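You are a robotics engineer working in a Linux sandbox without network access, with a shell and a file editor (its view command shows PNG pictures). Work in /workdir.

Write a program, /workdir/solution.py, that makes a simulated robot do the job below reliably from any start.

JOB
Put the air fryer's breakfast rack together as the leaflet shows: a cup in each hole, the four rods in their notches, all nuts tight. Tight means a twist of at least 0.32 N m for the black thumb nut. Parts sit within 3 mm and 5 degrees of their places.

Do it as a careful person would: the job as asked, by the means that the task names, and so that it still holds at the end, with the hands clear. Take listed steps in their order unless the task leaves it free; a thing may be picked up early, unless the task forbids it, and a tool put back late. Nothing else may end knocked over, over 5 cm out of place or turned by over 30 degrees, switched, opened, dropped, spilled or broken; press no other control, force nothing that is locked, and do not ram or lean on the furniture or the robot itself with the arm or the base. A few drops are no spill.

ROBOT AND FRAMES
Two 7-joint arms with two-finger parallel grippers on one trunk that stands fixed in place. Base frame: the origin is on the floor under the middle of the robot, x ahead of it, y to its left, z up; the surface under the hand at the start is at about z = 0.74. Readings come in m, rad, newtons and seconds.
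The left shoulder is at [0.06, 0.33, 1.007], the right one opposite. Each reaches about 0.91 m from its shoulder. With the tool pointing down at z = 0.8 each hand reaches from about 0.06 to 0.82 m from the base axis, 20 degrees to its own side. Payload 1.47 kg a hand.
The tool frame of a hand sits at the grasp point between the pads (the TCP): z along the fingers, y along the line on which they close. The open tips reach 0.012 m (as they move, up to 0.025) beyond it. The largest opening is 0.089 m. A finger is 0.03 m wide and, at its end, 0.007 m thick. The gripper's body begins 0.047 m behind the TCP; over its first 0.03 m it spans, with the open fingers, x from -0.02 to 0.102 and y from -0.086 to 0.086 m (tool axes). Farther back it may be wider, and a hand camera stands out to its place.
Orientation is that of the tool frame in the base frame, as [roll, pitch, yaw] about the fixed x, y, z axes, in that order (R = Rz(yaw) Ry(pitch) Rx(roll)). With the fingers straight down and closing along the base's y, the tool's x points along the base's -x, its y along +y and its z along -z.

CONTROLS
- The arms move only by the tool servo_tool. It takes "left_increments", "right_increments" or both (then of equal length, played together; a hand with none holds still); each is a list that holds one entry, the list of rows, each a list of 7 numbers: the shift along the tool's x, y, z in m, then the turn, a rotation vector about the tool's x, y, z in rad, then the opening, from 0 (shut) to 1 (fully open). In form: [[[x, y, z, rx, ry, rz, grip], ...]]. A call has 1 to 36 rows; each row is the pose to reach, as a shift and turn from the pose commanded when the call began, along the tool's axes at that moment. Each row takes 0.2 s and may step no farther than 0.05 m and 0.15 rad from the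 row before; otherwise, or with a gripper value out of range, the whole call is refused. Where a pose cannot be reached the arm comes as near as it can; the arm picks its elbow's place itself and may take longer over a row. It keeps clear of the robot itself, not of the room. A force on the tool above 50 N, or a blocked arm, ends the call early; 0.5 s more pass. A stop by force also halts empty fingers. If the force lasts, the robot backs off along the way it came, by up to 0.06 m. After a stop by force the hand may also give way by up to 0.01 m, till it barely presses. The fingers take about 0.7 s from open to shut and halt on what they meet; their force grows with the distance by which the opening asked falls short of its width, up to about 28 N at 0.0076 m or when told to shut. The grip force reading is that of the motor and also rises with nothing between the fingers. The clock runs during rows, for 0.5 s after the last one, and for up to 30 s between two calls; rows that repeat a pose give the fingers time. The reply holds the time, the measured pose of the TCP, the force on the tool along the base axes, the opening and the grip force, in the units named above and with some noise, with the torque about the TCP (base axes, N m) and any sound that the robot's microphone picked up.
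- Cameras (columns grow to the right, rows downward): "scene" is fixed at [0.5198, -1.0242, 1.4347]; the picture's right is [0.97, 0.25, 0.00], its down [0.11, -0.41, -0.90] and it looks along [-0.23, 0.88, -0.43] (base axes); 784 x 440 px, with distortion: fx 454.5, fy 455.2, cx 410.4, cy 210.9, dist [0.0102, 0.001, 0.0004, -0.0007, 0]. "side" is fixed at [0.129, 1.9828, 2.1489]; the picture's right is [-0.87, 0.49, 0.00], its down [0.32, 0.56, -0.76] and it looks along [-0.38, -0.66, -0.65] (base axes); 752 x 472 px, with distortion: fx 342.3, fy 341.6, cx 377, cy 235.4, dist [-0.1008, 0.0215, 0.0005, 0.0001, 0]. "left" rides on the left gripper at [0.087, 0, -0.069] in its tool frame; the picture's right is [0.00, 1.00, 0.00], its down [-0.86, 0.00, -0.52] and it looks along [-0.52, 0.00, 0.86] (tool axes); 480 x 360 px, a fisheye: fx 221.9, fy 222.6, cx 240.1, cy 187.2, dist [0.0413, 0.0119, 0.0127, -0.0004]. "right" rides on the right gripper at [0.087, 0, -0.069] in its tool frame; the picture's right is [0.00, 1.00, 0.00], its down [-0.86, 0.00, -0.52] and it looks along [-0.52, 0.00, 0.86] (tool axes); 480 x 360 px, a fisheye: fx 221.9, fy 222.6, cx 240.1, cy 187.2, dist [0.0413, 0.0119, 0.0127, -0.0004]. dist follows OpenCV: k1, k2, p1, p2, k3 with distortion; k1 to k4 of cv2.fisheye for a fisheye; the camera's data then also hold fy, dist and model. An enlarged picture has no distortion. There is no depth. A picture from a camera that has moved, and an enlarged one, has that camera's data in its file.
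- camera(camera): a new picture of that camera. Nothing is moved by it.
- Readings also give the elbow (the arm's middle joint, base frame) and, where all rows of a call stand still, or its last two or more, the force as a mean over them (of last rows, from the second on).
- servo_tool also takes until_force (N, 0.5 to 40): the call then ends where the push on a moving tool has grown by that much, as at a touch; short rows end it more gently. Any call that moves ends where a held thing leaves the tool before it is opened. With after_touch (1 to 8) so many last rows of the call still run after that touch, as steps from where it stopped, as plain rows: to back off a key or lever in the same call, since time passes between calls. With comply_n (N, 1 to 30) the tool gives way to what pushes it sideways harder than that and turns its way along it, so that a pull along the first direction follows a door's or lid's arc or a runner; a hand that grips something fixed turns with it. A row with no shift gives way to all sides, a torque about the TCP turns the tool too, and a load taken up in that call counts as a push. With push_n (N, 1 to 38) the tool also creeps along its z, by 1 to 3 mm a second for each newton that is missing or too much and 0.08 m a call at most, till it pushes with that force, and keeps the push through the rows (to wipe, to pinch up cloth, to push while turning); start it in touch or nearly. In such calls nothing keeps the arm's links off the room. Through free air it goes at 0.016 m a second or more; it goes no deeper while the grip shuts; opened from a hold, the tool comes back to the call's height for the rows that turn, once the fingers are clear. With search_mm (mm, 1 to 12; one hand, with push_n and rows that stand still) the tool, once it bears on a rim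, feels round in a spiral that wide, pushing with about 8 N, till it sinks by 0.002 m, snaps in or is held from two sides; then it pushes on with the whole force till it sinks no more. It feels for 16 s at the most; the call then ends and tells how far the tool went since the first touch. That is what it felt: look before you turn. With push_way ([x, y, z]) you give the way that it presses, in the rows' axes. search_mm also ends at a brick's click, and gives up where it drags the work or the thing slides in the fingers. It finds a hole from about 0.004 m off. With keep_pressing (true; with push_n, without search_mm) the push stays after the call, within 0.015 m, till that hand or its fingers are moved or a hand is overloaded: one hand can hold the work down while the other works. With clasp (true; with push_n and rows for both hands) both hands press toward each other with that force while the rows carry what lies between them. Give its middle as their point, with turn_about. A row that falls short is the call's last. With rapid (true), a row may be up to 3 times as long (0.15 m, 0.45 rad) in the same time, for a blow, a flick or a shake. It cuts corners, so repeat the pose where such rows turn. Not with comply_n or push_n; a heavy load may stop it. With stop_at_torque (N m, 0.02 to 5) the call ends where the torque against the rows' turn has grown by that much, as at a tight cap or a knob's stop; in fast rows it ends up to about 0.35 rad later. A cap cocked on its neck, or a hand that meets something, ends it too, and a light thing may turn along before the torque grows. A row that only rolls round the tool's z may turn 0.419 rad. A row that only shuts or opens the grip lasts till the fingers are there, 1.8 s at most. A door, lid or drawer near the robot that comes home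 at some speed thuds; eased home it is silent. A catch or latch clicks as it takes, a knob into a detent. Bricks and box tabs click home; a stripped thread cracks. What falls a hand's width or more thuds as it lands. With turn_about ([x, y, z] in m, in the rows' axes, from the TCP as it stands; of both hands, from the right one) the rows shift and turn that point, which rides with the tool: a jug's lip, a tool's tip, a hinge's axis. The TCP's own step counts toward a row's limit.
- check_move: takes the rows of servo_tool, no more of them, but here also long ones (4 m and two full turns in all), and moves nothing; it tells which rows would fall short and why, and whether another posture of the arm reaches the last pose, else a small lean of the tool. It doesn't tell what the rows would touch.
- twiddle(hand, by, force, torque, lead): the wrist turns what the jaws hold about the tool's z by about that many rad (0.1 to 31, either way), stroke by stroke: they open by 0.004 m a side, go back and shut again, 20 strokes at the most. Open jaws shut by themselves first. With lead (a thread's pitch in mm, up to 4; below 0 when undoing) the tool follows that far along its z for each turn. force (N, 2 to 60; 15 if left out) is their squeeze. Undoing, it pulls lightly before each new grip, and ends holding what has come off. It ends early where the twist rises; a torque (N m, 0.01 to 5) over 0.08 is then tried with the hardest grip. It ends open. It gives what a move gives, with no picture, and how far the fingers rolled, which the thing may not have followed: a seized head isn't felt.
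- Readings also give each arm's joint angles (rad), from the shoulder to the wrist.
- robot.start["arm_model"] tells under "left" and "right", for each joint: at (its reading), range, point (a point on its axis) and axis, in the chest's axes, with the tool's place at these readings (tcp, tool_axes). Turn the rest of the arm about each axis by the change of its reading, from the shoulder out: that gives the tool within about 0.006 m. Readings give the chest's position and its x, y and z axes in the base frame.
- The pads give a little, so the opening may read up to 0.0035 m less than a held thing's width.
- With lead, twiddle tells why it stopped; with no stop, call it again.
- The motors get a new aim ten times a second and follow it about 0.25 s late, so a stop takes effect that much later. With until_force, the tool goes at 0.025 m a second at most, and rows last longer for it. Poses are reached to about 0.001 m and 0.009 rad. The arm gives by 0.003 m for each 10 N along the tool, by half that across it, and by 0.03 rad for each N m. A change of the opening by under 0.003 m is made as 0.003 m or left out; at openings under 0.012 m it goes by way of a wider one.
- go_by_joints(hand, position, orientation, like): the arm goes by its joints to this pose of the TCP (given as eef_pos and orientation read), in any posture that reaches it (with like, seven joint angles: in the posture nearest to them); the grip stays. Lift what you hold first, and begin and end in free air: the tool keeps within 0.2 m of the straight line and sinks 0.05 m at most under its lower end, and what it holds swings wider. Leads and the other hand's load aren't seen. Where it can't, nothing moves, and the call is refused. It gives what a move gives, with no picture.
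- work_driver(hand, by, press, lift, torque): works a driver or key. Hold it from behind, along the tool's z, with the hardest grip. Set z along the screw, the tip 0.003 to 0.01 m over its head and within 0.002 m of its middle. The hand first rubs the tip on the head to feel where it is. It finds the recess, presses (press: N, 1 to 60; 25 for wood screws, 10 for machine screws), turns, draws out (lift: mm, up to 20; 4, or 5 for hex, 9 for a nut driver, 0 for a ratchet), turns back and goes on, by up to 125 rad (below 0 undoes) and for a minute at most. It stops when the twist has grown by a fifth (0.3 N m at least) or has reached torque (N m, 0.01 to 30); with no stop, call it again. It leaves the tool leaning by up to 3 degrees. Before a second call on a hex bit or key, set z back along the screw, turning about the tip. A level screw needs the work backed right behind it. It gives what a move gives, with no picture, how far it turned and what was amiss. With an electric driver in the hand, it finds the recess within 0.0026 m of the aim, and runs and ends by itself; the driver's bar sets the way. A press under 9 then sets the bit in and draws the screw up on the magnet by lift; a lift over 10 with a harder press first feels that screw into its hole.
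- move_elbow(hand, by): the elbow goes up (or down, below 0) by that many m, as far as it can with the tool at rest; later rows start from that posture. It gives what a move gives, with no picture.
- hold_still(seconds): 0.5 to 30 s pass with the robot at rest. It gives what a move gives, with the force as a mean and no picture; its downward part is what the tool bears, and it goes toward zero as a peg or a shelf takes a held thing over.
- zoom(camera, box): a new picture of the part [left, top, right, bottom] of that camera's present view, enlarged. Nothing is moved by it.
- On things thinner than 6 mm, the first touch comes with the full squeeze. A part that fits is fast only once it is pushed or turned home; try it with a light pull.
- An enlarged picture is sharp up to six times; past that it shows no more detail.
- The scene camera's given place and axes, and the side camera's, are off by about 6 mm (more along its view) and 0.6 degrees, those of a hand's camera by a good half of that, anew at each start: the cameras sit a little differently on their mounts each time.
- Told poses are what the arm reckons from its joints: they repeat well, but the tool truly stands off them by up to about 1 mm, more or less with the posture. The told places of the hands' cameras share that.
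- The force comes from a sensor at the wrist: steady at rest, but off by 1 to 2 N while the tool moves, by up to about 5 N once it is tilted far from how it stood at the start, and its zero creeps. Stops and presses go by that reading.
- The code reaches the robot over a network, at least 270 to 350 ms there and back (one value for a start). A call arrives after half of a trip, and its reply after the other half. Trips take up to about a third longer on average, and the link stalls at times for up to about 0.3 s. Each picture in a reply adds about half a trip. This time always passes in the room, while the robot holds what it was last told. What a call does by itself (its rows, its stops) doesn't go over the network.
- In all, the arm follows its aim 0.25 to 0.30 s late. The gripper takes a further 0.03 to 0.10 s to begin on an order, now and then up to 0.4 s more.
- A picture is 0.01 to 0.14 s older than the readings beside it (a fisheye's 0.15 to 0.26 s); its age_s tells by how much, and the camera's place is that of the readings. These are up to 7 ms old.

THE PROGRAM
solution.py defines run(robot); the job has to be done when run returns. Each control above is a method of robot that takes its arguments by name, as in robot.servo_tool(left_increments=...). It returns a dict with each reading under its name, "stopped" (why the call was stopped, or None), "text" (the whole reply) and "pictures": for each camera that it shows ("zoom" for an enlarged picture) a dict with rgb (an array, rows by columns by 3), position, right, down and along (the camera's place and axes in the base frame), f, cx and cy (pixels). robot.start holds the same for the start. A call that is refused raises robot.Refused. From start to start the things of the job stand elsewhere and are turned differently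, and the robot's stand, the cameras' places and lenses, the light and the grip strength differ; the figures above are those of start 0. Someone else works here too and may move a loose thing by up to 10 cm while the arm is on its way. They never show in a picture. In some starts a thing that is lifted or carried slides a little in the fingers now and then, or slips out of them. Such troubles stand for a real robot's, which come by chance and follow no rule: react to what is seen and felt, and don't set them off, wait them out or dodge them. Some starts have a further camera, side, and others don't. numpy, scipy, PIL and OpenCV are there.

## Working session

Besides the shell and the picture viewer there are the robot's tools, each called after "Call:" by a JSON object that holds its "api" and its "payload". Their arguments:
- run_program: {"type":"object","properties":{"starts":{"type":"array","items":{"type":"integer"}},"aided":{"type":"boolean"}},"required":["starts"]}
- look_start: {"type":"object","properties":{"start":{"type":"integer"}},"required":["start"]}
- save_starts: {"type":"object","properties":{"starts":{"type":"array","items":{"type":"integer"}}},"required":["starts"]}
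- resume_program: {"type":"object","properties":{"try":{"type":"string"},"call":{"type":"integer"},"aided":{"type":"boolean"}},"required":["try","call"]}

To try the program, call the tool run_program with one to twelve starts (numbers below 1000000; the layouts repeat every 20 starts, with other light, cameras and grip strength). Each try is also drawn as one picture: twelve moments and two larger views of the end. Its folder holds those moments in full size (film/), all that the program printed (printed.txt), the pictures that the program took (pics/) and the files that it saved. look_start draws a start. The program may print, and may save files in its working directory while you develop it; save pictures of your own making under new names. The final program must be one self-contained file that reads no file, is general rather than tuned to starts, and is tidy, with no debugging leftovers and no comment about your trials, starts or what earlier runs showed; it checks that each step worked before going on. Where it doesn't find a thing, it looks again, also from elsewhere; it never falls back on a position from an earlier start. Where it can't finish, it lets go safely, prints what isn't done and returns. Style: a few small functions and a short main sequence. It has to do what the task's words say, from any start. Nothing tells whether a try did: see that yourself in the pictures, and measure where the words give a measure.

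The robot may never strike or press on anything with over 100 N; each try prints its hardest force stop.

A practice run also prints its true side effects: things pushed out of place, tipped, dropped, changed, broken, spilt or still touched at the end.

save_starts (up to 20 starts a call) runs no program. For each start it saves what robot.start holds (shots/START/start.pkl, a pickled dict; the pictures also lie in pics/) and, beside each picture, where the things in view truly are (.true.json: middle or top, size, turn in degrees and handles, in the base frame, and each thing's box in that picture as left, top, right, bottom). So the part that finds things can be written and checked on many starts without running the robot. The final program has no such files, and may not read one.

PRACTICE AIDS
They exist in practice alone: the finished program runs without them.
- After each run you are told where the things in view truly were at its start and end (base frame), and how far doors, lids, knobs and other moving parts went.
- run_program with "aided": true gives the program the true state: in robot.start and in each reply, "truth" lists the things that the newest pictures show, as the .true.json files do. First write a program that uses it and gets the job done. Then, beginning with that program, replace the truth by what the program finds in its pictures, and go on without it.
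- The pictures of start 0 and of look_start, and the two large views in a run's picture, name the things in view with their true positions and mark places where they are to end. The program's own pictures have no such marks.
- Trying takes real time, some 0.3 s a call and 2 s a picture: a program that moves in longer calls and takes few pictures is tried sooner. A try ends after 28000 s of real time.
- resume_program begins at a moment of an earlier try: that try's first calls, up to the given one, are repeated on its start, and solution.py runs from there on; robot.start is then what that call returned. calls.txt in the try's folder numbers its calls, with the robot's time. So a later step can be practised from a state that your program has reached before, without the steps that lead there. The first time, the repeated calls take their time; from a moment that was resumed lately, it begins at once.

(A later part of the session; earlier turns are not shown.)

```bash
cd /workdir && cat src/4_arm.py src/5_parts.py src/6_find.py
```

```text
# ---------------------------------------------------------------- arms

class Arm:
    """One arm with its gripper and its hand camera."""

    def __init__(self, robot, side):
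        self.robot, self.side = robot, side
        self.sign = 1 if side == "left" else -1
        self.shoulder = np.add(robot.start["arm_model"][side]["point"][0], robot.start["chest position"])
        self.read(robot.start)
        self.aim, self.opening = self.pose.copy(), MAX_GAP
        self.lens = robot.start["pictures"][side]
        self.told_mount = self.mount = inv(self.pose) @ camera_pose(self.lens)
        self.tray = None
        self.grip = None    # the held part's pose in the hand
        self.source = None  # where that part can be put back
        self.lost = None    # where the hand was when a part slipped out
        self.misses = []    # where the two fingers came down in each grasp that failed since the last good one

    def read(self, reply):
        roll, pitch, yaw = reply[self.side + "_orientation"]
        self.pose = pose(*reply[self.side + "_eef_pos"], yaw, pitch, roll) @ FLIP
        self.gap = reply[self.side + "_finger_gap"]
        self.squeeze = reply[self.side + "_gripper_force"]  # dev
        self.force = np.array(reply[self.side + "_ft_force"])  # dev
        self.torque = np.array(reply[self.side + "_ft_torque"])
        return reply

    def bearing(self, hand):
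        return np.arctan2(*(hand[:2, 3] - self.shoulder[:2])[::-1])

    def turn(self, hand):
        """The wrist's turn from the middle of its range in this hand pose."""
        return wrap(heading(hand) - self.bearing(hand))

    def reachable(self, hand):
        """This hand pose, drawn toward the shoulder if it lies beyond the arm's reach."""
        hand, way = hand.copy(), hand[:2, 3] - self.shoulder[:2]
        reach = 0.064 + np.sqrt(0.648 ** 2 - (hand[2, 3] + 0.247 - self.shoulder[2]) ** 2)
        hand[:2, 3] += way * (np.clip(np.linalg.norm(way), 0.2, reach) / np.linalg.norm(way) - 1)
        return hand

    def swing(self, hand):
        """Goes through free air by the joints, into the posture with the elbow on top."""
        like = [-self.sign * self.bearing(hand), 0, 0, 2, 0, 1.1, self.sign * self.turn(hand)]
        angles = Rotation.from_matrix((hand @ FLIP)[:3, :3]).as_euler("xyz")
        try:
            reply = self.robot.go_by_joints(hand=self.side, position=hand[:3, 3].tolist(), orientation=angles.tolist(),
                                            like=list(map(float, like)))
        except self.robot.Refused as refusal:
            note("REFUSED", refusal)
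            return self.go(hand)
        self.aim = hand
        return self.ended(reply)

    def ended(self, reply):
        """Takes in the reply to a move. Returns whether a touch ended it."""
        stopped = self.read(reply)["stopped"]
        if stopped or apart(self.pose, self.aim) > 0.004:
            self.aim = self.pose.copy()
        if stopped and "left the tool" in stopped:
            self.grip, self.lost = None, self.pose
        if stopped and not any(words in stopped for words in ("as much as was asked", "it sank")):
            raise Trouble(stopped)
        return bool(stopped)

    def go(self, *targets, step=0.04, rest=0, **options):
        """Moves through these hand poses in straight lines. Returns whether a touch ended the move."""
        poses = []
        for start, end in zip((self.aim, *targets), targets):
            move = untwist(inv(start) @ end)
            count = int(max(np.linalg.norm(move[:3]) / step, np.linalg.norm(move[3:]) / min(10 * step, 0.14))) + 1
            poses += [start @ twist(move * k / count) for k in range(1, count + 1)]
        poses += [poses[-1] if poses else self.aim] * rest
        for first in range(0, len(poses), 36):
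            batch = poses[first:first + 36]
            moves = [untwist(FLIP @ inv(self.aim) @ hand @ FLIP) for hand in batch]
            rows = [[*map(float, move), self.opening / MAX_GAP] for move in moves]
            self.aim = batch[-1]
            if self.ended(self.robot.servo_tool(**{self.side + "_increments": [rows]}, **options)):
                return True
        return False

    def arrive(self, target, within=0.0005):
        """Comes down to a pose with a last step that is too large for the servo to round off."""
        for _ in range(3):
            self.go(target @ pose(z=0.005, yaw=0.03), target, rest=1, step=0.02)
            error = untwist(inv(target) @ self.pose)
            if np.linalg.norm(error[:2]) + 0.06 * abs(error[5]) < within:
                return
            self.aim = self.aim @ twist(0.5 * error)

    def feel_in(self):
        """Feels round on what has stopped the held part, till that sinks on."""
        self.go(rest=3, push_n=4, search_mm=2)
        self.aim = self.pose.copy()

    def jaws(self, gap):
        self.opening = float(np.clip(gap, 0, MAX_GAP))
        for _ in range(4):
            before = self.gap
            self.go(rest=4 if self.opening < self.gap else 2)
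            note("jaws", gap, self.gap, self.squeeze)
            if abs(self.gap - before) < 0.0003 or abs(self.gap - self.opening) < 0.001:
                return

    def view(self, picture, screens):
        camera = camera_pose(picture) @ inv(self.told_mount) @ self.mount
        return View(picture, camera, [(self.pose, gripper_blocks(self.gap)), *screens])

    def look(self, screens=()):
        return self.view(self.robot.camera(camera=self.side)["pictures"][self.side], screens)

    def zoom(self, points, margin=0.012, screens=()):
        """An enlarged view of these points of the base frame."""
        seen = apply(inv(self.pose @ self.mount), points)
        depth = np.maximum(seen[:, 2:], 0.3 * np.linalg.norm(seen, axis=1, keepdims=True))
        low, high = ((seen[:, :2] - margin) / depth).min(axis=0), ((seen[:, :2] + margin) / depth).max(axis=0)
        low, high = np.clip([low, high], -1.3, 1.3)
        middle, half = (low + high) / 2, max(0.19, (high - low).max() / 2)
        corners = pixels(self.lens, np.array([[*(middle + half * np.array(way)), 1]
                                              for way in ((-1, -1), (1, -1), (-1, 1), (1, 1))]))
        size = np.array(self.lens["rgb"].shape[1::-1])
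        low = np.clip([corners[[0, 2], 0].max(), corners[[0, 1], 1].max()], 0, size - 24)
        high = np.clip([corners[[1, 3], 0].min(), corners[[2, 3], 1].min()], low + 24, size)
        reply = self.robot.zoom(camera=self.side, box=[int(round(side)) for side in (*low, *high)])
        return self.view(reply["pictures"]["zoom"], screens)
# ---------------------------------------------------------------- parts

def redness(image):
    return cv2.blur(((image[..., 0] > 1.6 * image[..., 1] + 4) * 1.0).astype(np.float32), (21, 21))


def darkness(image):
    grey = cv2.blur(image.max(axis=2), (9, 9))
    return np.clip(2.5 * (1 - grey / (cv2.dilate(grey, np.ones((31, 31))) + 1)), 0, 1) * (1 - redness(image))


@dataclass
class Kind:
    name: str
    side: str        # the hand that handles it
    shape: Callable
    blocks: list     # the boxes with which it hides other things
    level: float     # the height of its origin where it lies ready
    below: float     # from its origin down to its bottom
    width: float     # between the fingers
    room: float      # the jaws' opening round it before it is gripped
    depth: float     # how far the fingertips go below its origin
    entry: float     # the height on the rack at which its bottom meets what takes it
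    peek: tuple      # from there to where the camera sees its place past it
    holders: tuple = ()  # where its tray has holders for it
    tipped_shape: Callable = None
    round: bool = False
    paint: Callable = None
    pinch: float = 0.009  # how far the jaws are told to close past its width
    spin: float = 0.03    # the slack in its turn when its shape is fitted
    upright_share: float = 0.7  # the share of its edges that must match when it sits as expected
    askew_share: float = 0.6    # and when it is measured from two sides

    def shape_for(self, place):
        return self.tipped_shape if tipped(place) else self.shape


PLATE = Kind("cup plate", "left", plate_edges,
             [block((-0.104, 0.104), (y - half, y + half), (-0.002, -0.0001))
              for y, half in ((-0.061, 0.012), (0, 0.015), (0.061, 0.012))]
             + [block((x - half, x + half), (-0.07, 0.07), (-0.002, -0.0001))
                for x, half in ((-0.0875, 0.0165), (-0.027, 0.01), (0.027, 0.01), (0.0875, 0.0165))]
             + [block((-0.02, 0.02), (-0.005, 0.005), (0, 0.02))],
             0.017, 0.002, 0.012, 0.030, -0.003, POST_TOP, (0.064, 0, 0.07))
CUP = Kind("egg cup", "left", cup_edges, [block((-0.021, 0.021), (-0.021, 0.021), (-0.03, 0))],
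           0.034, 0.030, 0.042, 0.058, 0.009, PLATE_TOP, (0, 0, 0.10),
           tipped_shape=tipped_cup_edges, round=True, paint=redness, pinch=0.008, spin=0)
FRAME = Kind("side frame", "right", frame_edges,
             [block((x - 0.007, x + 0.007), (-0.007, 0.007), (-0.062, 0)) for x in (POST_Y, -POST_Y)]
             + [block((-0.06, 0.06), (-0.002, 0.002), (-0.038, 0))],
             0.066, 0.062, 0.003, 0.022, 0.022, POST_TOP, (-0.03, 0.028, 0.02),
             holders=((0.098, 0.045), (0.138, 0.045)), tipped_shape=tipped_frame_edges, askew_share=0.72)
ROD = Kind("sausage rod", "right", rod_edges, [block((-0.099, 0.099), (-0.006, 0.006), (-0.006, 0.006))],
           0.018, 0.006, 0.012, 0.026, 0.004, FRAME_TOP - 0.003, (-0.02, 0, 0.06),
           holders=((-0.023, 0), (-0.061, 0), (-0.099, 0), (-0.137, 0)))
KEEPER = Kind("keeper bar", "right", keeper_edges, [block((-0.07, 0.07), (-0.008, 0.008), (-0.008, 0))],
              0.020, 0.008, 0.016, 0.032, 0.0065, POST_TOP, (-0.045, 0.03, 0.04),
              holders=((0.018, 0.045), (0.056, 0.045)), tipped_shape=tipped_keeper_edges, askew_share=0.78)
NUT = Kind("thumb nut", "right", nut_edges, [block((-0.013, 0.013), (-0.013, 0.013), (-0.016, 0))],
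           0.018, 0.016, 0.026, 0.040, 0.009, POST_TOP, (-0.04, 0, 0.02),
           tipped_shape=tipped_nut_edges, round=True, paint=darkness, spin=0.18, upright_share=0.86)
# ---------------------------------------------------------------- finding things

TRAVEL = TABLE + 0.21  # a hand at this height carries any part clear of everything on the table
YAWS = np.radians(np.arange(0, 180, 2))
AROUND = np.array([(0, 0), (0.07, 0.08), (-0.07, -0.08)])  # from where else to look


def raised(hand, height=TRAVEL):
    hand = hand.copy()
    hand[2, 3] = max(hand[2, 3], height)
    return hand


def on_table(place):
    return pose(*place[:2, 3], TABLE, heading(place))


def easiest(arm, places):
    return min(places, key=lambda place: abs(arm.turn(place)))


def travel(arm, target, height=TRAVEL):
    """Goes up, across and down."""
    target = arm.reachable(target)
    if arm.aim[2, 3] < height - 0.002:
        arm.go(arm.reachable(raised(arm.aim, height)))
    arm.swing(arm.reachable(raised(target, height)))
    arm.go(target, rest=1)


def park(arm):
    aside = pose(0.36, 0.48 * arm.sign, 1.02)
    if np.linalg.norm(arm.aim - aside) > 0.02:
        travel(arm, aside)


def survey(arm, middle, height=0.98):
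    """A wide view of the table round a point."""
    travel(arm, easiest(arm, [pose(*middle, height, yaw) @ pose(0.01) for yaw in (np.pi / 2, -np.pi / 2)]))
    return arm.look()


class Rack:
    """The base, where it was last seen, the parts on it and the arms that build it."""

    def __init__(self, arms):
        self.arms, self.pose, self.parts = arms, None, []
        self.unchecked = False  # whether a part may have been left on the next seat

    def other(self, arm):
        return self.arms[arm is self.arms[0]]

    def screens(self):
        return [(self.pose @ place, kind.blocks) for kind, place in self.parts]

    def corners(self):
        return apply(self.pose, [(1.16 * x, 1.23 * y, 0.012) for x, y in POSTS] + [(x, y, POST_TOP) for x, y in POSTS])

    def post(self, x, y):
        return apply(self.pose, [(x, y, POST_TOP), (x, y, 0.085 if len(self.parts) > 7 else 0.02)])


def find_tray(arm, rack):
    """Finds the tray of parts on this arm's side of the rack."""
    for middle in (0.46, rack.pose[1, 3] + 0.28 * arm.sign) + AROUND:
        view = survey(arm, middle, 1.06)
        hits = scan(view, tray_edges, 0.008, middle, 0.16, np.radians(np.arange(-30, 30, 1.5)))[:3]
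        place, share = best_of(fit([view], tray_edges, hit, (0.006, 0.006, 0.004, 0, 0, 0.03), 2) for _, hit in hits)
        note("tray", place[:3, 3] * 1e3, np.degrees(heading(place)), share)
        if share > 0.7:
            arm.tray = on_table(place)
            return
    raise Trouble(f"the {arm.side} tray is not to be seen")


def find_rack(arm, rack):
    """Finds the rack by its rim, or by the plate once that is on."""
    shape, level, enough = (plated_edges, PLATE_TOP, 0.5) if rack.parts else (rim_edges, 0.0123, 0.7)
    last = pose(0.48, 0.08) if rack.pose is None else rack.pose
    for middle in last[:2, 3] + AROUND:
        view, fits = survey(arm, middle, 1.04), []
        for _, hit in scan(view, shape, level, middle, 0.2, YAWS)[:3]:
            hit = pose(*hit[:2, 3], TABLE, heading(last) + wrap(heading(hit) - heading(last), np.pi))
            view.screens[1:] = [(hit @ place, kind.blocks) for kind, place in rack.parts[1:]]
            fits.append(fit([view], shape, hit, (0.006, 0.006, 0.015, 0, 0, 0.04), 2))
        place, share = best_of(fits)
        note("rack found", [((p[:3, 3] * 1e3).round(), round(np.degrees(heading(p)), 1), round(q, 2)) for p, q in fits])
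        if share > enough:
            rack.pose = on_table(place)
            return
    raise Trouble("the rack is not to be seen")


def calibrate(arm, rack):
    """Finds how the hand camera truly sits, from views of the bare base from several sides."""
    views = []
    for turn, aside in ((0, 0.06), (0, -0.06), (1.9, 0), (-1.9, 0)):
        travel(arm, pose(*rack.pose[:2, 3], TRAVEL, arm.bearing(rack.pose) + turn) @ pose(-0.005, aside))
        views.append(arm.zoom(rack.corners(), 0.02))
    marks = np.array([(x, y, z) for x, y in POSTS for z in (0.01, POST_TOP)])

    def gaps(unknown):
        base = apply(rack.pose @ pose(*unknown[6:8], 0, unknown[8]), marks)
        return np.ravel([apply(view.camera @ twist(unknown[:6]) @ inv(view.camera) @ place, marks) - base
                         for view, (place, _) in zip(views, fits)])

    guesses = [fit([view], rim_edges, rack.pose, (0.016, 0.016, 0.016, 0.01, 0.01, 0.04))[0] for view in views]
    for slack in ((0.003, 0.003, 0.004, 0.02, 0.02, 0.01), (0.001, 0.001, 0.001, 0.006, 0.006, 0.004)):
        fits = [fit([view], base_edges, guess, slack) for view, guess in zip(views, guesses)]
        answer = least_squares(gaps, np.zeros(9), loss="soft_l1", f_scale=0.0003)
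        rack.pose = rack.pose @ pose(*answer.x[6:8], 0, answer.x[8])
        arm.mount = arm.mount @ twist(answer.x[:6])
        for view in views:
            view.camera = view.camera @ twist(answer.x[:6])
        guesses = [rack.pose] * len(views)
    note("calibrated", arm.side, untwist(inv(arm.told_mount) @ arm.mount) * 1e3, "rms", np.std(answer.fun) * 1e3, np.array([f[1] for f in fits]), rack.pose[:2, 3] * 1e3, np.degrees(heading(rack.pose)))
    if min(share for _, share in fits) < 0.55 or np.std(answer.fun) > 0.0005:
        arm.mount = arm.told_mount
        raise Trouble("the views of the base don't agree")


def get_bearings(arm, rack):
    """Lets an arm find the base, the true place of its camera and its tray."""
    park(rack.other(arm))
    find_rack(arm, rack)
    calibrate(arm, rack)
    find_tray(arm, rack)


def search(arm, rack, kind, middle):
    """The likely places of loose parts of a kind round a point, the best first."""
    view, found = survey(arm, middle), []
    ways = [(nut_outline if kind is NUT else kind.shape, kind.level, [0] if kind.round else YAWS, 0)]
    if kind.tipped_shape and not kind.round:
        ways.append((on_its_side(kind.tipped_shape), 0.016, np.r_[YAWS, YAWS + np.pi], -np.pi / 2))
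    slack = (0.004, 0.003, 0.004, 0, 0, 0) if kind.round else (0.004, 0.003, 0.008, 0.1, 0.05, 0.03)
    for shape, level, yaws, roll in ways:
        for score, place in scan(view, shape, level, middle, 0.24, yaws, kind.paint)[:8]:
            if (abs(apply(inv(rack.pose), place[:3, 3])[:2]) > (0.118, 0.085)).any():
                place, share = fit([view], shape, place, slack, 2)
                found.append((score * share, place @ pose(roll=roll)))
    found.sort(key=lambda hit: -hit[0])
    note(kind.name, "candidates", [(np.round(p[:2, 3], 3).tolist(), round(np.degrees(heading(p))), "T" * int(tipped(p)), round(float(a), 2)) for a, p in found[:7]])
    return [place for score, place in found[:7] if score > 0.5 * found[0][0]]


def facing(arm, kind, place, others):
    """The part's pose, turned within its symmetry to suit the wrist and to keep the fingers off other things."""
    if not kind.round:
        return place if tipped(place) else easiest(arm, [place, place @ pose(yaw=np.pi)])
    things = [other[:3, 3] for other in others if apart(other, place) > 0.01]
    rim = [apply(arm.tray, tray_edges(None)[:, :3])] if kind is NUT else []
    spots = np.vstack([np.empty((0, 3)), *things, *arm.misses, *rim])
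    radii = np.where(np.arange(len(spots)) < len(things), kind.width / 2, 0)

    def cost(option):
        from_finger = abs(abs(apply(inv(option), spots)[:, :2]) - (0, kind.room / 2 + 0.006))
        room = np.linalg.norm(np.maximum(from_finger - (0.015, 0.007), 0), axis=1) - radii
        return abs(arm.turn(option)) * 0.002 + np.maximum(0.008 - room, 0).sum()

    return min((pose(*place[:3, 3], arm.bearing(place) + turn) for turn in np.arange(-1.6, 1.7, 0.2)), key=cost)


def candidates(arm, rack, kind):
    """Places at which to look for a loose part: where one has fallen, the tray's holders, then all round."""
    lost, arm.lost = arm.lost, None
    if lost is not None:
        places = search(arm, rack, kind, lost[:2, 3])
        for place in sorted(places, key=lambda place: apart(place, lost))[:3]:
            yield facing(arm, kind, place, places)
    taken = sum(other is kind for other, _ in rack.parts)
    for x, y in kind.holders[taken:] + kind.holders[:taken]:
        yield facing(arm, kind, arm.tray @ pose(x, y, kind.level, np.pi / 2), [])
    for middle in arm.tray[:2, 3] - (0, 0.1 * (kind is NUT)) + AROUND:
        places = search(arm, rack, kind, middle)
        for place in places:
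            yield facing(arm, kind, place, places)


def extent(kind, place):
    corners = np.array(kind.blocks).reshape(-1, 3)
    low, high = corners.min(axis=0), corners.max(axis=0)
    return apply(place, [(x, y, z) for x in (low[0], high[0]) for y in (low[1], high[1]) for z in (low[2], high[2])])


def views_of(arm, kind, place, margin, screens=()):
    """Enlarged views of a part: one of each half where it is long."""
    corners = extent(kind, place)
    if kind.round:
        return [arm.zoom(corners, margin, screens)]
    middles = (corners[:4] + corners[4:]) / 2
    return [arm.zoom(np.vstack([half, middles]), margin, screens) for half in (corners[:4], corners[4:])]


def hover(arm, place, aside=0.0):
    """Brings the camera close over a place."""
    height = max(place[2, 3] + 0.1, TABLE + 0.145)
    travel(arm, pose(*place[:2, 3], height, heading(place)) @ pose(-0.02, aside), TABLE + 0.15)


def inspect(arm, kind, place, screens=()):
    """Measures a part that sits about as expected. Returns None if it doesn't."""
    hover(arm, place)
    views = views_of(arm, kind, place, 0.008, screens)
    seen, share = fit(views, kind.shape, place, (0.005, 0.004, 0.004, 0, 0, kind.spin))
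    note(kind.name, "seen at", seen[:3, 3] * 1e3, np.degrees(heading(seen)).round(1), round(share, 2))
    if share > kind.upright_share:
        return pose(*seen[:3, 3], heading(place)) if kind.round else seen
    return None


def examine(arm, kind, place, screens=()):
    """Measures, from two sides, a part that may lie askew or have tipped over. Returns None if there is none."""
    views, guesses, slack = [], [place], (0.008, 0.008, 0.008, 0.2, 0.1, 0.1)
    for aside in (0.04, -0.04):
        hover(arm, place, aside)
        views += views_of(arm, kind, place, 0.02, screens)
    if kind.round:
        slack = (0.4 * kind.below, 0.4 * kind.below, 0.4 * kind.below, 0.25, 0.2, 0)
        guesses += [place @ pose(0, 0, -0.4 * kind.below, yaw, tilt) @ pose(z=0.4 * kind.below)
                    for tilt in (0.8, 1.55, 2.4, 3.0) for yaw in np.arange(12) * np.pi / 6]
    seen, _ = best_of(fit(views, kind.shape_for(guess), guess, slack, 2) for guess in guesses)
    seen, share = fit(views, kind.shape_for(guesses[-1]), seen, np.array(slack) / 3)
    note(kind.name, "examined", seen[:3, 3] * 1e3, np.degrees(Rotation.from_matrix(seen[:3, :3]).as_euler("xyz")).round(1), round(share, 2))
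    if share > kind.askew_share:
        return pose(*seen[:3, 3], heading(place)) if kind.round and not tipped(seen) else seen
    return None


def find_part(arm, rack, kind):
    """The measured pose of a loose part of this kind."""
    for place in candidates(arm, rack, kind):
        seen = inspect(arm, kind, place) if place[2, 2] > 0.99 else None
        if seen is None:
            seen = examine(arm, kind, place)
        if seen is not None:
            return seen
    raise Trouble(f"no loose {kind.name} is to be seen")
```

```bash
cd /workdir && cat src/7_steps.py; cat dev/x_inject.py; cat dev/build.sh; cat /tmp/x.py; cat /tmp/ed.py
```

```text
# ---------------------------------------------------------------- picking and placing

def nominal_grip(kind):
    return pose(z=kind.depth - tip_reach(kind.width))


def grasp(arm, kind, place):
    """Brings the open fingers down on both sides of a part and shuts them on it."""
    hand = place @ inv(nominal_grip(kind))
    arm.opening = kind.room
    arm.go(hand @ pose(z=0.06), step=0.03)
    arm.arrive(hand @ pose(z=kind.depth + 0.008 + 0.02 * (kind is PLATE)), 0.001)
    if arm.go(hand, until_force=5, step=0.005) and arm.pose[2, 3] > hand[2, 3] + 0.003:
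        note("met", untwist(inv(hand) @ arm.pose) * 1e3, arm.force, arm.torque)
        raise Trouble(f"the fingers met something on the way to the {kind.name}")
    arm.jaws(kind.width - kind.pinch)
    note("gripped", arm.gap, arm.squeeze, arm.force, untwist(inv(place) @ arm.pose @ nominal_grip(kind)) * 1e3)
    if kind is not CUP and not max(kind.width - 0.005, 0.0005) < arm.gap < kind.width + 0.003:
        raise Trouble(f"the fingers missed the {kind.name}")


def tipped_hold(kind, place):
    """How and where a tipped part is gripped: a round one across its axis, a long one near its end."""
    if kind.round:
        middle = pose(*apply(place, (0, 0, -0.35 * kind.below)), np.arctan2(place[1, 2], place[0, 2]), 0.35)
        return kind, middle @ pose(z=0.003 - 0.004 * min(place[2, 2], 0))
    _, face, bottom = kind.blocks[-1][0]
    lying = replace(kind, width=-bottom, room=0.016 - bottom, depth=0.0035 - face)
    return lying, place @ pose(0.036, face, bottom / 2, roll=np.pi / 2)


def pick(arm, rack, kind):
    """Takes a loose part of this kind. After a miss, a long one is tried at other spots with less room."""
    form, misses = kind, len(arm.misses)
    place = hold = find_part(arm, rack, kind)
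    if tipped(place):
        form, hold = tipped_hold(kind, place)
        hover(arm, hold)
    if misses and kind.holders:
        form = replace(form, room=form.width + 0.007)
        hold = hold @ pose(0 if tipped(place) else (0, 0.03, -0.03)[misses % 3])
    arm.misses.append(apply(hold, [(0, side * (form.room / 2 + 0.006), 0) for side in (1, -1)]))
    grasp(arm, form, hold)
    arm.source, arm.grip, arm.misses = place, inv(arm.pose) @ place, []
    arm.go(arm.aim @ pose(z=0.015), step=0.005)


def let_go(arm, kind):
    arm.grip = None
    arm.jaws(max(kind.width, arm.gap) + 0.005)
    arm.go(arm.aim @ pose(z=0.04), step=0.015)


def put_back(arm, kind):
    """Sets the held part down where it was taken from."""
    hand = arm.source @ inv(arm.grip)
    travel(arm, hand @ pose(z=0.04))
    arm.arrive(hand @ pose(z=0.025))
    arm.go(arm.aim @ pose(z=-0.028), until_force=5, step=0.004)
    let_go(arm, kind)


def stand_up(arm, kind):
    """Tilts the hand till the held round part is near upright, and sets that down on a bare spot of the tray."""
    spot = arm.tray @ pose(0.07 * arm.sign)
    hand = pose(*spot[:3, 3], arm.bearing(spot), -min(np.arccos(arm.grip[2, 2]), 0.9))
    travel(arm, pose(z=0.08) @ hand)
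    arm.go(pose(z=0.025) @ hand, until_force=4, step=0.004)
    note("stood", (arm.pose[2, 3] - TABLE) * 1e3, arm.force)
    let_go(arm, kind)
    arm.lost = spot


def hand_over(arm, taker, kind):
    """Turns the held long part upright in the air, where the other hand takes it from above."""
    place = pose(0.44, -0.06, 0.98)
    travel(arm, place @ pose(roll=-np.pi / 2) @ inv(arm.grip))
    arm.go(place @ inv(arm.grip), step=0.01, rest=2)
    note("offered", untwist(inv(place) @ arm.pose @ arm.grip) * 1e3, arm.gap)
    place = examine(taker, kind, arm.pose @ arm.grip @ pose(yaw=np.pi), [(arm.pose, gripper_blocks(arm.gap))])
    if place is None:
        park(taker)
        put_back(arm, kind)
        raise Trouble(f"the {kind.name} wasn't in the fingers as it should be")
    grasp(taker, kind, place @ pose(0.01))
    taker.source, taker.grip = taker.tray @ pose(-0.07, 0, kind.below + 0.004, np.pi / 2), inv(taker.pose) @ place
    let_go(arm, kind)
    arm.go(arm.aim @ pose(z=0.08))
    park(arm)


def measure_grip(arm, kind):
    """Measures how the held part sits in the hand."""
    views = views_of(arm, kind, arm.pose @ arm.grip, 0.006)
    shape = squashed(kind.shape, (arm.gap + 0.001) / 0.044) if kind is CUP else kind.shape
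    slack = (0.005, 0.001, 0.004, 0.015, 0.08, kind.spin if kind.round else 0.015)
    place, share = track(views, shape, arm.pose @ arm.grip, slack)
    note("grip", untwist(inv(nominal_grip(kind)) @ inv(arm.pose) @ place) * 1e3, round(share, 2), arm.gap)
    if share < 0.5:
        put_back(arm, kind)
        raise Trouble(f"the {kind.name} wasn't in the fingers as it should be")
    arm.grip = inv(arm.pose) @ place
    if kind.round:
        arm.grip = arm.grip @ pose(yaw=-heading(arm.grip))


def measure_rack(arm, rack, held, posts):
    """Measures the rack's place past the held part."""
    screens = rack.screens() + held
    views = [arm.zoom(rack.corners(), 0.012, screens)] + [arm.zoom(rack.post(*post), 0.008, screens) for post in posts]
    place, share = track(views, base_edges, rack.pose, (0.003, 0.003, 0.0006, 0, 0, 0.02))
    note("rack", untwist(inv(rack.pose) @ place) * 1e3, round(share, 2))
    if share < 0.5:
        raise RackLost("the rack isn't where it was")
    rack.pose = on_table(place)


def approach(arm, rack, kind, seat):
    """A seat, turned within the part's symmetry so that the wrist and the fingers have room."""
    if kind is NUT:
        return seat @ pose(yaw=-arm.turn(rack.pose @ seat))
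    if kind is CUP and seat[0, 3]:
        turn = arm.turn(rack.pose @ seat)
        return seat @ pose(yaw=np.clip(turn, -2.9, 2.9) - turn)
    return inv(rack.pose) @ easiest(arm, [rack.pose @ seat, rack.pose @ seat @ pose(yaw=np.pi)])


def take_aim(arm, rack, kind, seat):
    """The seat's pose in the base frame, measured past the held part."""
    held = [(arm.pose @ arm.grip, kind.blocks)]
    measure_rack(arm, rack, held, [post for post in POSTS if np.hypot(*(post - seat[:2, 3])) < 0.065 or kind is PLATE])
    if kind is not CUP:
        return rack.pose @ seat
    plate = rack.pose @ rack.parts[0][1]
    view = arm.zoom(extent(PLATE, plate), 0.005, rack.screens()[1:] + held)
    seen, _ = fit([view], plate_edges, plate, (0.0015, 0.0015, 0.0005, 0, 0, 0.015))
    note("plate", untwist(inv(plate) @ seen) * 1e3, round(_, 2))
    return seen @ inv(plate) @ rack.pose @ seat


def insert(arm, rack, kind, seat):
    """Sets the held part on its seat, a pose in the rack's frame."""
    rise = kind.entry + kind.below - seat[2, 3]
    clear = TABLE + POST_TOP + 0.028 + kind.below - arm.grip[2, 3]
    travel(arm, rack.pose @ seat @ pose(z=rise) @ pose(*kind.peek) @ inv(arm.grip), clear)
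    measure_grip(arm, kind)
    home = take_aim(arm, rack, kind, seat) @ inv(arm.grip)
    over = pose(z=rise + 0.003) @ home
    arm.go(raised(over, arm.aim[2, 3]), step=0.02)
    arm.arrive(over)
    rack.unchecked = True
    note("over", untwist(inv(over) @ arm.pose) * 1e3, arm.force)
    press_home(arm, kind, home[2, 3])


def press_home(arm, kind, height):
    """Lowers the hand to this height. A part that catches on the posts is pushed, then felt round."""
    for force in (5, 10, 10) if kind.entry == POST_TOP else (5,):
        arm.go(pose(z=height - 0.003 - arm.aim[2, 3]) @ arm.aim, until_force=force, step=0.004)
        note("down", force, (arm.pose[2, 3] - height) * 1e3, arm.force, arm.torque)
        if force > 5 and arm.pose[2, 3] > height + 0.0025:
            before = arm.pose  # dev
            arm.feel_in()
            note("felt", (arm.pose[2, 3] - height) * 1e3, untwist(inv(before) @ arm.pose) * 1e3, arm.force, arm.torque)
        if arm.pose[2, 3] < height + 0.0025:
            return
    raise Trouble(f"the {kind.name} didn't go home")


def seated(arm, rack, kind, seat):
    """Whether a part of this kind is seen on this seat, from one side or another."""
    place = rack.pose @ seat
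    arm.go(raised(arm.aim, place[2, 3] + 0.06))
    arm.opening = MAX_GAP
    for aside in (0, 0.03):
        travel(arm, place @ pose(-0.02, aside, 0.1), place[2, 3] + 0.1)
        views = views_of(arm, kind, place, 0.008, rack.screens())
        seen, share = track(views, kind.shape, place, (0.004, 0.004, 0.001, 0.005, 0.005, kind.spin))
        note(kind.name, "seated", untwist(inv(place) @ seen) * 1e3, round(share, 2))
        if share > 0.65 and apart(seen, place) < 0.012 and abs(seen[2, 3] - place[2, 3]) < 0.004:
            return True
    return False


def take(rack, kind):
    """Gets a part of this kind upright into a hand, unless one holds it already. Returns that arm."""
    for _ in range(4):
        arm = max(rack.arms, key=lambda arm: (arm.grip is not None, arm.side == kind.side))
        park(rack.other(arm))
        if arm.grip is None and not rack.unchecked:
            pick(arm, rack, kind)
        if arm.grip is None or not tipped(arm.source):
            return arm
        if kind.round:
            stand_up(arm, kind)
        else:
            hand_over(arm, rack.other(arm), kind)
    raise Trouble(f"the {kind.name} doesn't stay upright")


def add_part(rack, kind, seat):
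    """Brings a part onto its seat, going on from where an earlier attempt ended."""
    arm = take(rack, kind)
    if arm.grip is not None:
        insert(arm, rack, kind, approach(arm, rack, kind, seat))
        let_go(arm, kind)
    done = seated(arm, rack, kind, approach(arm, rack, kind, seat))
    rack.unchecked = False
    if not done:
        raise Trouble(f"the {kind.name} isn't on its seat")
    rack.parts.append((kind, seat))


def draw_near(arm, rack):
    """Slides the rack, by the plate's handle, to the near end of the lane between the trays."""
    plate = inspect(arm, PLATE, facing(arm, PLATE, rack.pose @ rack.parts[0][1], []))
    if plate is None:
        raise RackLost("the rack isn't where it was")
    grasp(arm, PLATE, plate)
    left, right = (other.tray for other in rack.arms)
    lane, near = (left[:3, 3] + right[:3, 3]) / 2, apply(right, (-0.06, TRAY[1] + 0.115, 0))
    along = heading(plate) + wrap(heading(right) - heading(plate), np.pi)
    hold = inv(on_table(plate)) @ arm.aim
    way = pose(*lane, heading(plate)), pose(*lane, along), pose(*near, along)
    arm.go(*(place @ hold for place in way), step=0.006, until_force=15)
    note("drawn", untwist(inv(way[-1] @ hold) @ arm.pose) * 1e3, arm.force, arm.torque)
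    rack.pose = on_table(arm.pose @ inv(hold))
    let_go(arm, PLATE)


# ---------------------------------------------------------------- nuts

def stand_by(arm, rack):
    travel(arm, pose(rack.pose[0, 3], rack.pose[1, 3] + 0.3 * arm.sign, TRAVEL))


def take_nut(arm, rack, post, height, turn=None):
    """Grips the nut on a post: with this turn of the wrist, or else with the camera away from the rack."""
    place = rack.pose @ pose(*post, height, np.arctan2(post[1], post[0]) + 0.7)
    if turn is None:
        turn = np.clip(wrap(arm.turn(place) - 0.8), -2.0, 2.0) + 0.8
    place = place @ pose(yaw=turn - arm.turn(place))
    arm.opening = NUT.room
    travel(arm, place @ pose(-0.04, 0, 0.075), place[2, 3] + 0.075)
    seen, share = track(views_of(arm, NUT, place, 0.014), nut_edges, place, (0.008, 0.008, 0.001, 0, 0, NUT.spin))
    note("nut", untwist(inv(place) @ seen) * 1e3, share)
    if share < 0.7:
        raise RackLost("a nut is not to be seen on its post")
    rack.pose = pose(*(seen - place)[:2, 3]) @ rack.pose
    grasp(arm, NUT, pose(*seen[:3, 3], heading(place)))


def run_down(arm, rack, post):
    """Screws a nut down its thread till it bears on the keeper."""
    take_nut(arm, rack, post, NUT_LOOSE, 0)
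    start, turned = arm.aim, 0
    for _ in range(4):
        reply = arm.read(arm.robot.twiddle(hand=arm.side, by=14, lead=1, torque=0.15))
        arm.aim, arm.opening = arm.pose.copy(), arm.gap
        turned += reply["fingers rolled"]
        note("run down", turned, untwist(inv(start) @ arm.pose) * 1e3)
        if "torque asked" in (reply["stopped"] or ""):
            return let_go(arm, NUT)
        arm.go(start @ pose(z=-0.001 * min(turned, 25) / (2 * np.pi)), rest=1)
    raise Trouble("a nut doesn't run down its thread")


def tighten(arm):
    """Turns the gripped nut in small steps, stroke by stroke, till it bears a lasting twist."""
    start, best = arm.aim, 0.0
    for stroke in range(8):
        arm.jaws(NUT.room)
        arm.go(start, rest=2)
        zero, twists = arm.torque[2], []
        arm.jaws(0)
        while len(twists) < 36 and best < 0.4:
            arm.go(arm.aim @ pose(yaw=-0.045), rest=1)
            twists.append(arm.torque[2] - zero)
            best = max(best, sum(twists[-6:]) / 6)
        note("twists", np.array(twists), best, arm.force, arm.gap)
        if best >= (0.4 if stroke < 2 else 0.34):
            arm.go(arm.aim @ pose(yaw=0.012))
            return
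    raise Trouble(f"a nut takes no more than {best:.2f} N m")


def tighten_pair(rack, posts):
    """Screws two opposite nuts down and tightens them; each hand then holds the rack for the other."""
    posts = sorted(posts, key=lambda post: -apply(rack.pose, (*post, 0))[1])
    for arm, post in zip(rack.arms, posts):
        stand_by(rack.other(arm), rack)
        run_down(arm, rack, post)
    stand_by(rack.arms[1], rack)
    for arm, post in zip(rack.arms, posts):
        take_nut(arm, rack, post, NUT_TOP)
    for arm in rack.arms:
        tighten(arm)
    for arm in rack.arms:
        let_go(arm, NUT)


# ---------------------------------------------------------------- the job

LEAFLET = [(PLATE, pose(z=PLATE_TOP))]
LEAFLET += [(CUP, pose(x, y, CUP_TOP, np.pi * (x > 0) if x else np.pi / 2)) for x, y in CUP_HOLES]
LEAFLET += [(FRAME, pose(x, 0, FRAME_TOP, np.pi / 2)) for x in (POST_X, -POST_X)]
LEAFLET += [(ROD, pose(0, y, ROD_AXIS)) for y in NOTCHES]
LEAFLET += [(KEEPER, pose(x, 0, KEEPER_TOP, np.pi / 2)) for x in (POST_X, -POST_X)]
LEAFLET += [(NUT, pose(x, y, NUT_LOOSE)) for x, y in POSTS]


def back_off(arm):
    """Lifts a hand clear. It first lets go of anything but a part that it carries."""
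    if arm.grip is None and arm.opening < arm.gap - 0.001:
        arm.jaws(arm.gap + 0.008)
    if arm.aim[2, 3] < TRAVEL - 0.002:
        arm.go(arm.aim @ pose(z=0.02), step=0.005)
        arm.go(arm.reachable(raised(arm.aim)), step=0.02)


def regroup(rack, trouble):
    """Lifts the hands after a trouble, and lets a free one look for the rack if that is lost."""
    for arm in rack.arms:
        back_off(arm)
    if isinstance(trouble, RackLost):
        arm = min(rack.arms, key=lambda arm: arm.grip is not None)
        park(rack.other(arm))
        find_rack(arm, rack)
        park(arm)


def persist(rack, step, *details, attempts=8):
    """Does a step, and tries it again after a trouble."""
    last = None
    for attempt in range(1, attempts + 1):
        try:
            if last:
                regroup(rack, last)
            return step(*details)
        except (Trouble, rack.arms[0].robot.Refused) as trouble:
            note("TROUBLE", trouble); snap(rack, trouble)
            print(f"Attempt {attempt}: {trouble}")
            last = trouble
    raise Trouble("it has failed too often")


def assemble(rack):
    for kind, seat in LEAFLET[len(rack.parts):]:
        checkpoint(len(rack.parts), rack)
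        persist(rack, add_part, rack, kind, seat)
        if kind is PLATE:
            persist(rack, draw_near, rack.arms[0], rack)
    checkpoint(19, rack)
    for posts in (POSTS[:2], POSTS[2:]):
        persist(rack, tighten_pair, rack, posts, attempts=4)


def withdraw(arm, rack):
    """Puts back what a hand still carries and takes it out of the way."""
    back_off(arm)
    if arm.grip is not None:
        put_back(arm, LEAFLET[len(rack.parts)][0])
    park(arm)


def run(robot):
    rack = Rack((Arm(robot, "left"), Arm(robot, "right")))
    try:
        for arm in reversed(rack.arms):
            persist(rack, get_bearings, arm, rack, attempts=3)
        assemble(rack)
    except Trouble:
        missing = [kind.name for kind, _ in LEAFLET[len(rack.parts):]]
        print("Not done:", ", ".join([*missing, "tightening the nuts"]))
    for arm in rack.arms:
        with suppress(Trouble):
            persist(rack, withdraw, arm, rack, attempts=3)
INJ={'p':{'cup plate':.3,'egg cup':.4,'side frame':.8,'sausage rod':.5,'keeper bar':.8,'thumb nut':1},'done':set(),'rng':None,'seed':2}
_pick=pick
def pick(arm,rack,kind):
    _pick(arm,rack,kind)
    if INJ['rng'] is None: INJ['rng']=np.random.default_rng([INJ['seed'],int(abs(arm.mount[0,3])*1e7)])
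    rng=INJ['rng']; k=len(rack.parts)
    if k in INJ['done']: return
    INJ['done'].add(k)
    if rng.random()>INJ['p'][kind.name]: return
    s=.3 if kind is PLATE else 2.5 if kind.round else 1
    t=np.clip(rng.normal(0,1,5),-1.6,1.6)*(.012,.012,.2,.15*s,.25*s); h=rng.uniform(.04,.07)
    arm.go(pose(z=h)@arm.aim); arm.go(arm.aim@pose(t[0],t[1],0,*t[2:]))
    arm.grip=None; arm.opening=kind.width+.02; arm.go(arm.aim@pose(z=.03),rest=4); arm.lost=arm.pose
    note('INJECTED',kind.name,t,h)
    raise Trouble('dropped '+kind.name)
def tighten_pair(rack,posts): pass
_persist=persist
def persist(rack,step,*d,attempts=8): return _persist(rack,step,*d,attempts=min(attempts,5))
#!/bin/bash
# dev build: sources + hooks (+ extra file)
cd /workdir; (for f in src/[1-9]_*.py; do cat $f; echo; done; [ -n "$1" ] && cat $1; cat dev/hooks.py) > solution.py; python3 -c "import ast;ast.parse(open('solution.py').read())"
INJ={'p':{'cup plate':0,'egg cup':0,'side frame':0,'sausage rod':0,'keeper bar':0,'thumb nut':1},'done':set(),'rng':None,'seed':3}
_pick=pick
def pick(arm,rack,kind):
    _pick(arm,rack,kind)
    if INJ['rng'] is None: INJ['rng']=np.random.default_rng([INJ['seed'],int(abs(arm.mount[0,3])*1e7)])
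    rng=INJ['rng']; k=len(rack.parts)
    if k in INJ['done']: return
    INJ['done'].add(k)
    if rng.random()>INJ['p'][kind.name]: return
    s=.3 if kind is PLATE else 3 if kind.round else 1
    t=np.clip(rng.normal(0,1,5),-1.6,1.6)*(.012,.012,.2,.15*s,.25*s); h=rng.uniform(.04,.07)
    arm.go(pose(z=h)@arm.aim); arm.go(arm.aim@pose(t[0],t[1],0,*t[2:]))
    arm.grip=None; arm.opening=kind.width+.02; arm.go(arm.aim@pose(z=.03),rest=4); arm.lost=arm.pose
    note('INJECTED',kind.name,t,h)
    raise Trouble('dropped '+kind.name)

_persist=persist
def persist(rack,step,*d,attempts=8): return _persist(rack,step,*d,attempts=min(attempts,6))
def sub(f,a,b):
    p='/workdir/src/'+f; s=open(p).read(); assert s.count(a)==1,(f,a,s.count(a)); open(p,'w').write(s.replace(a,b))
```

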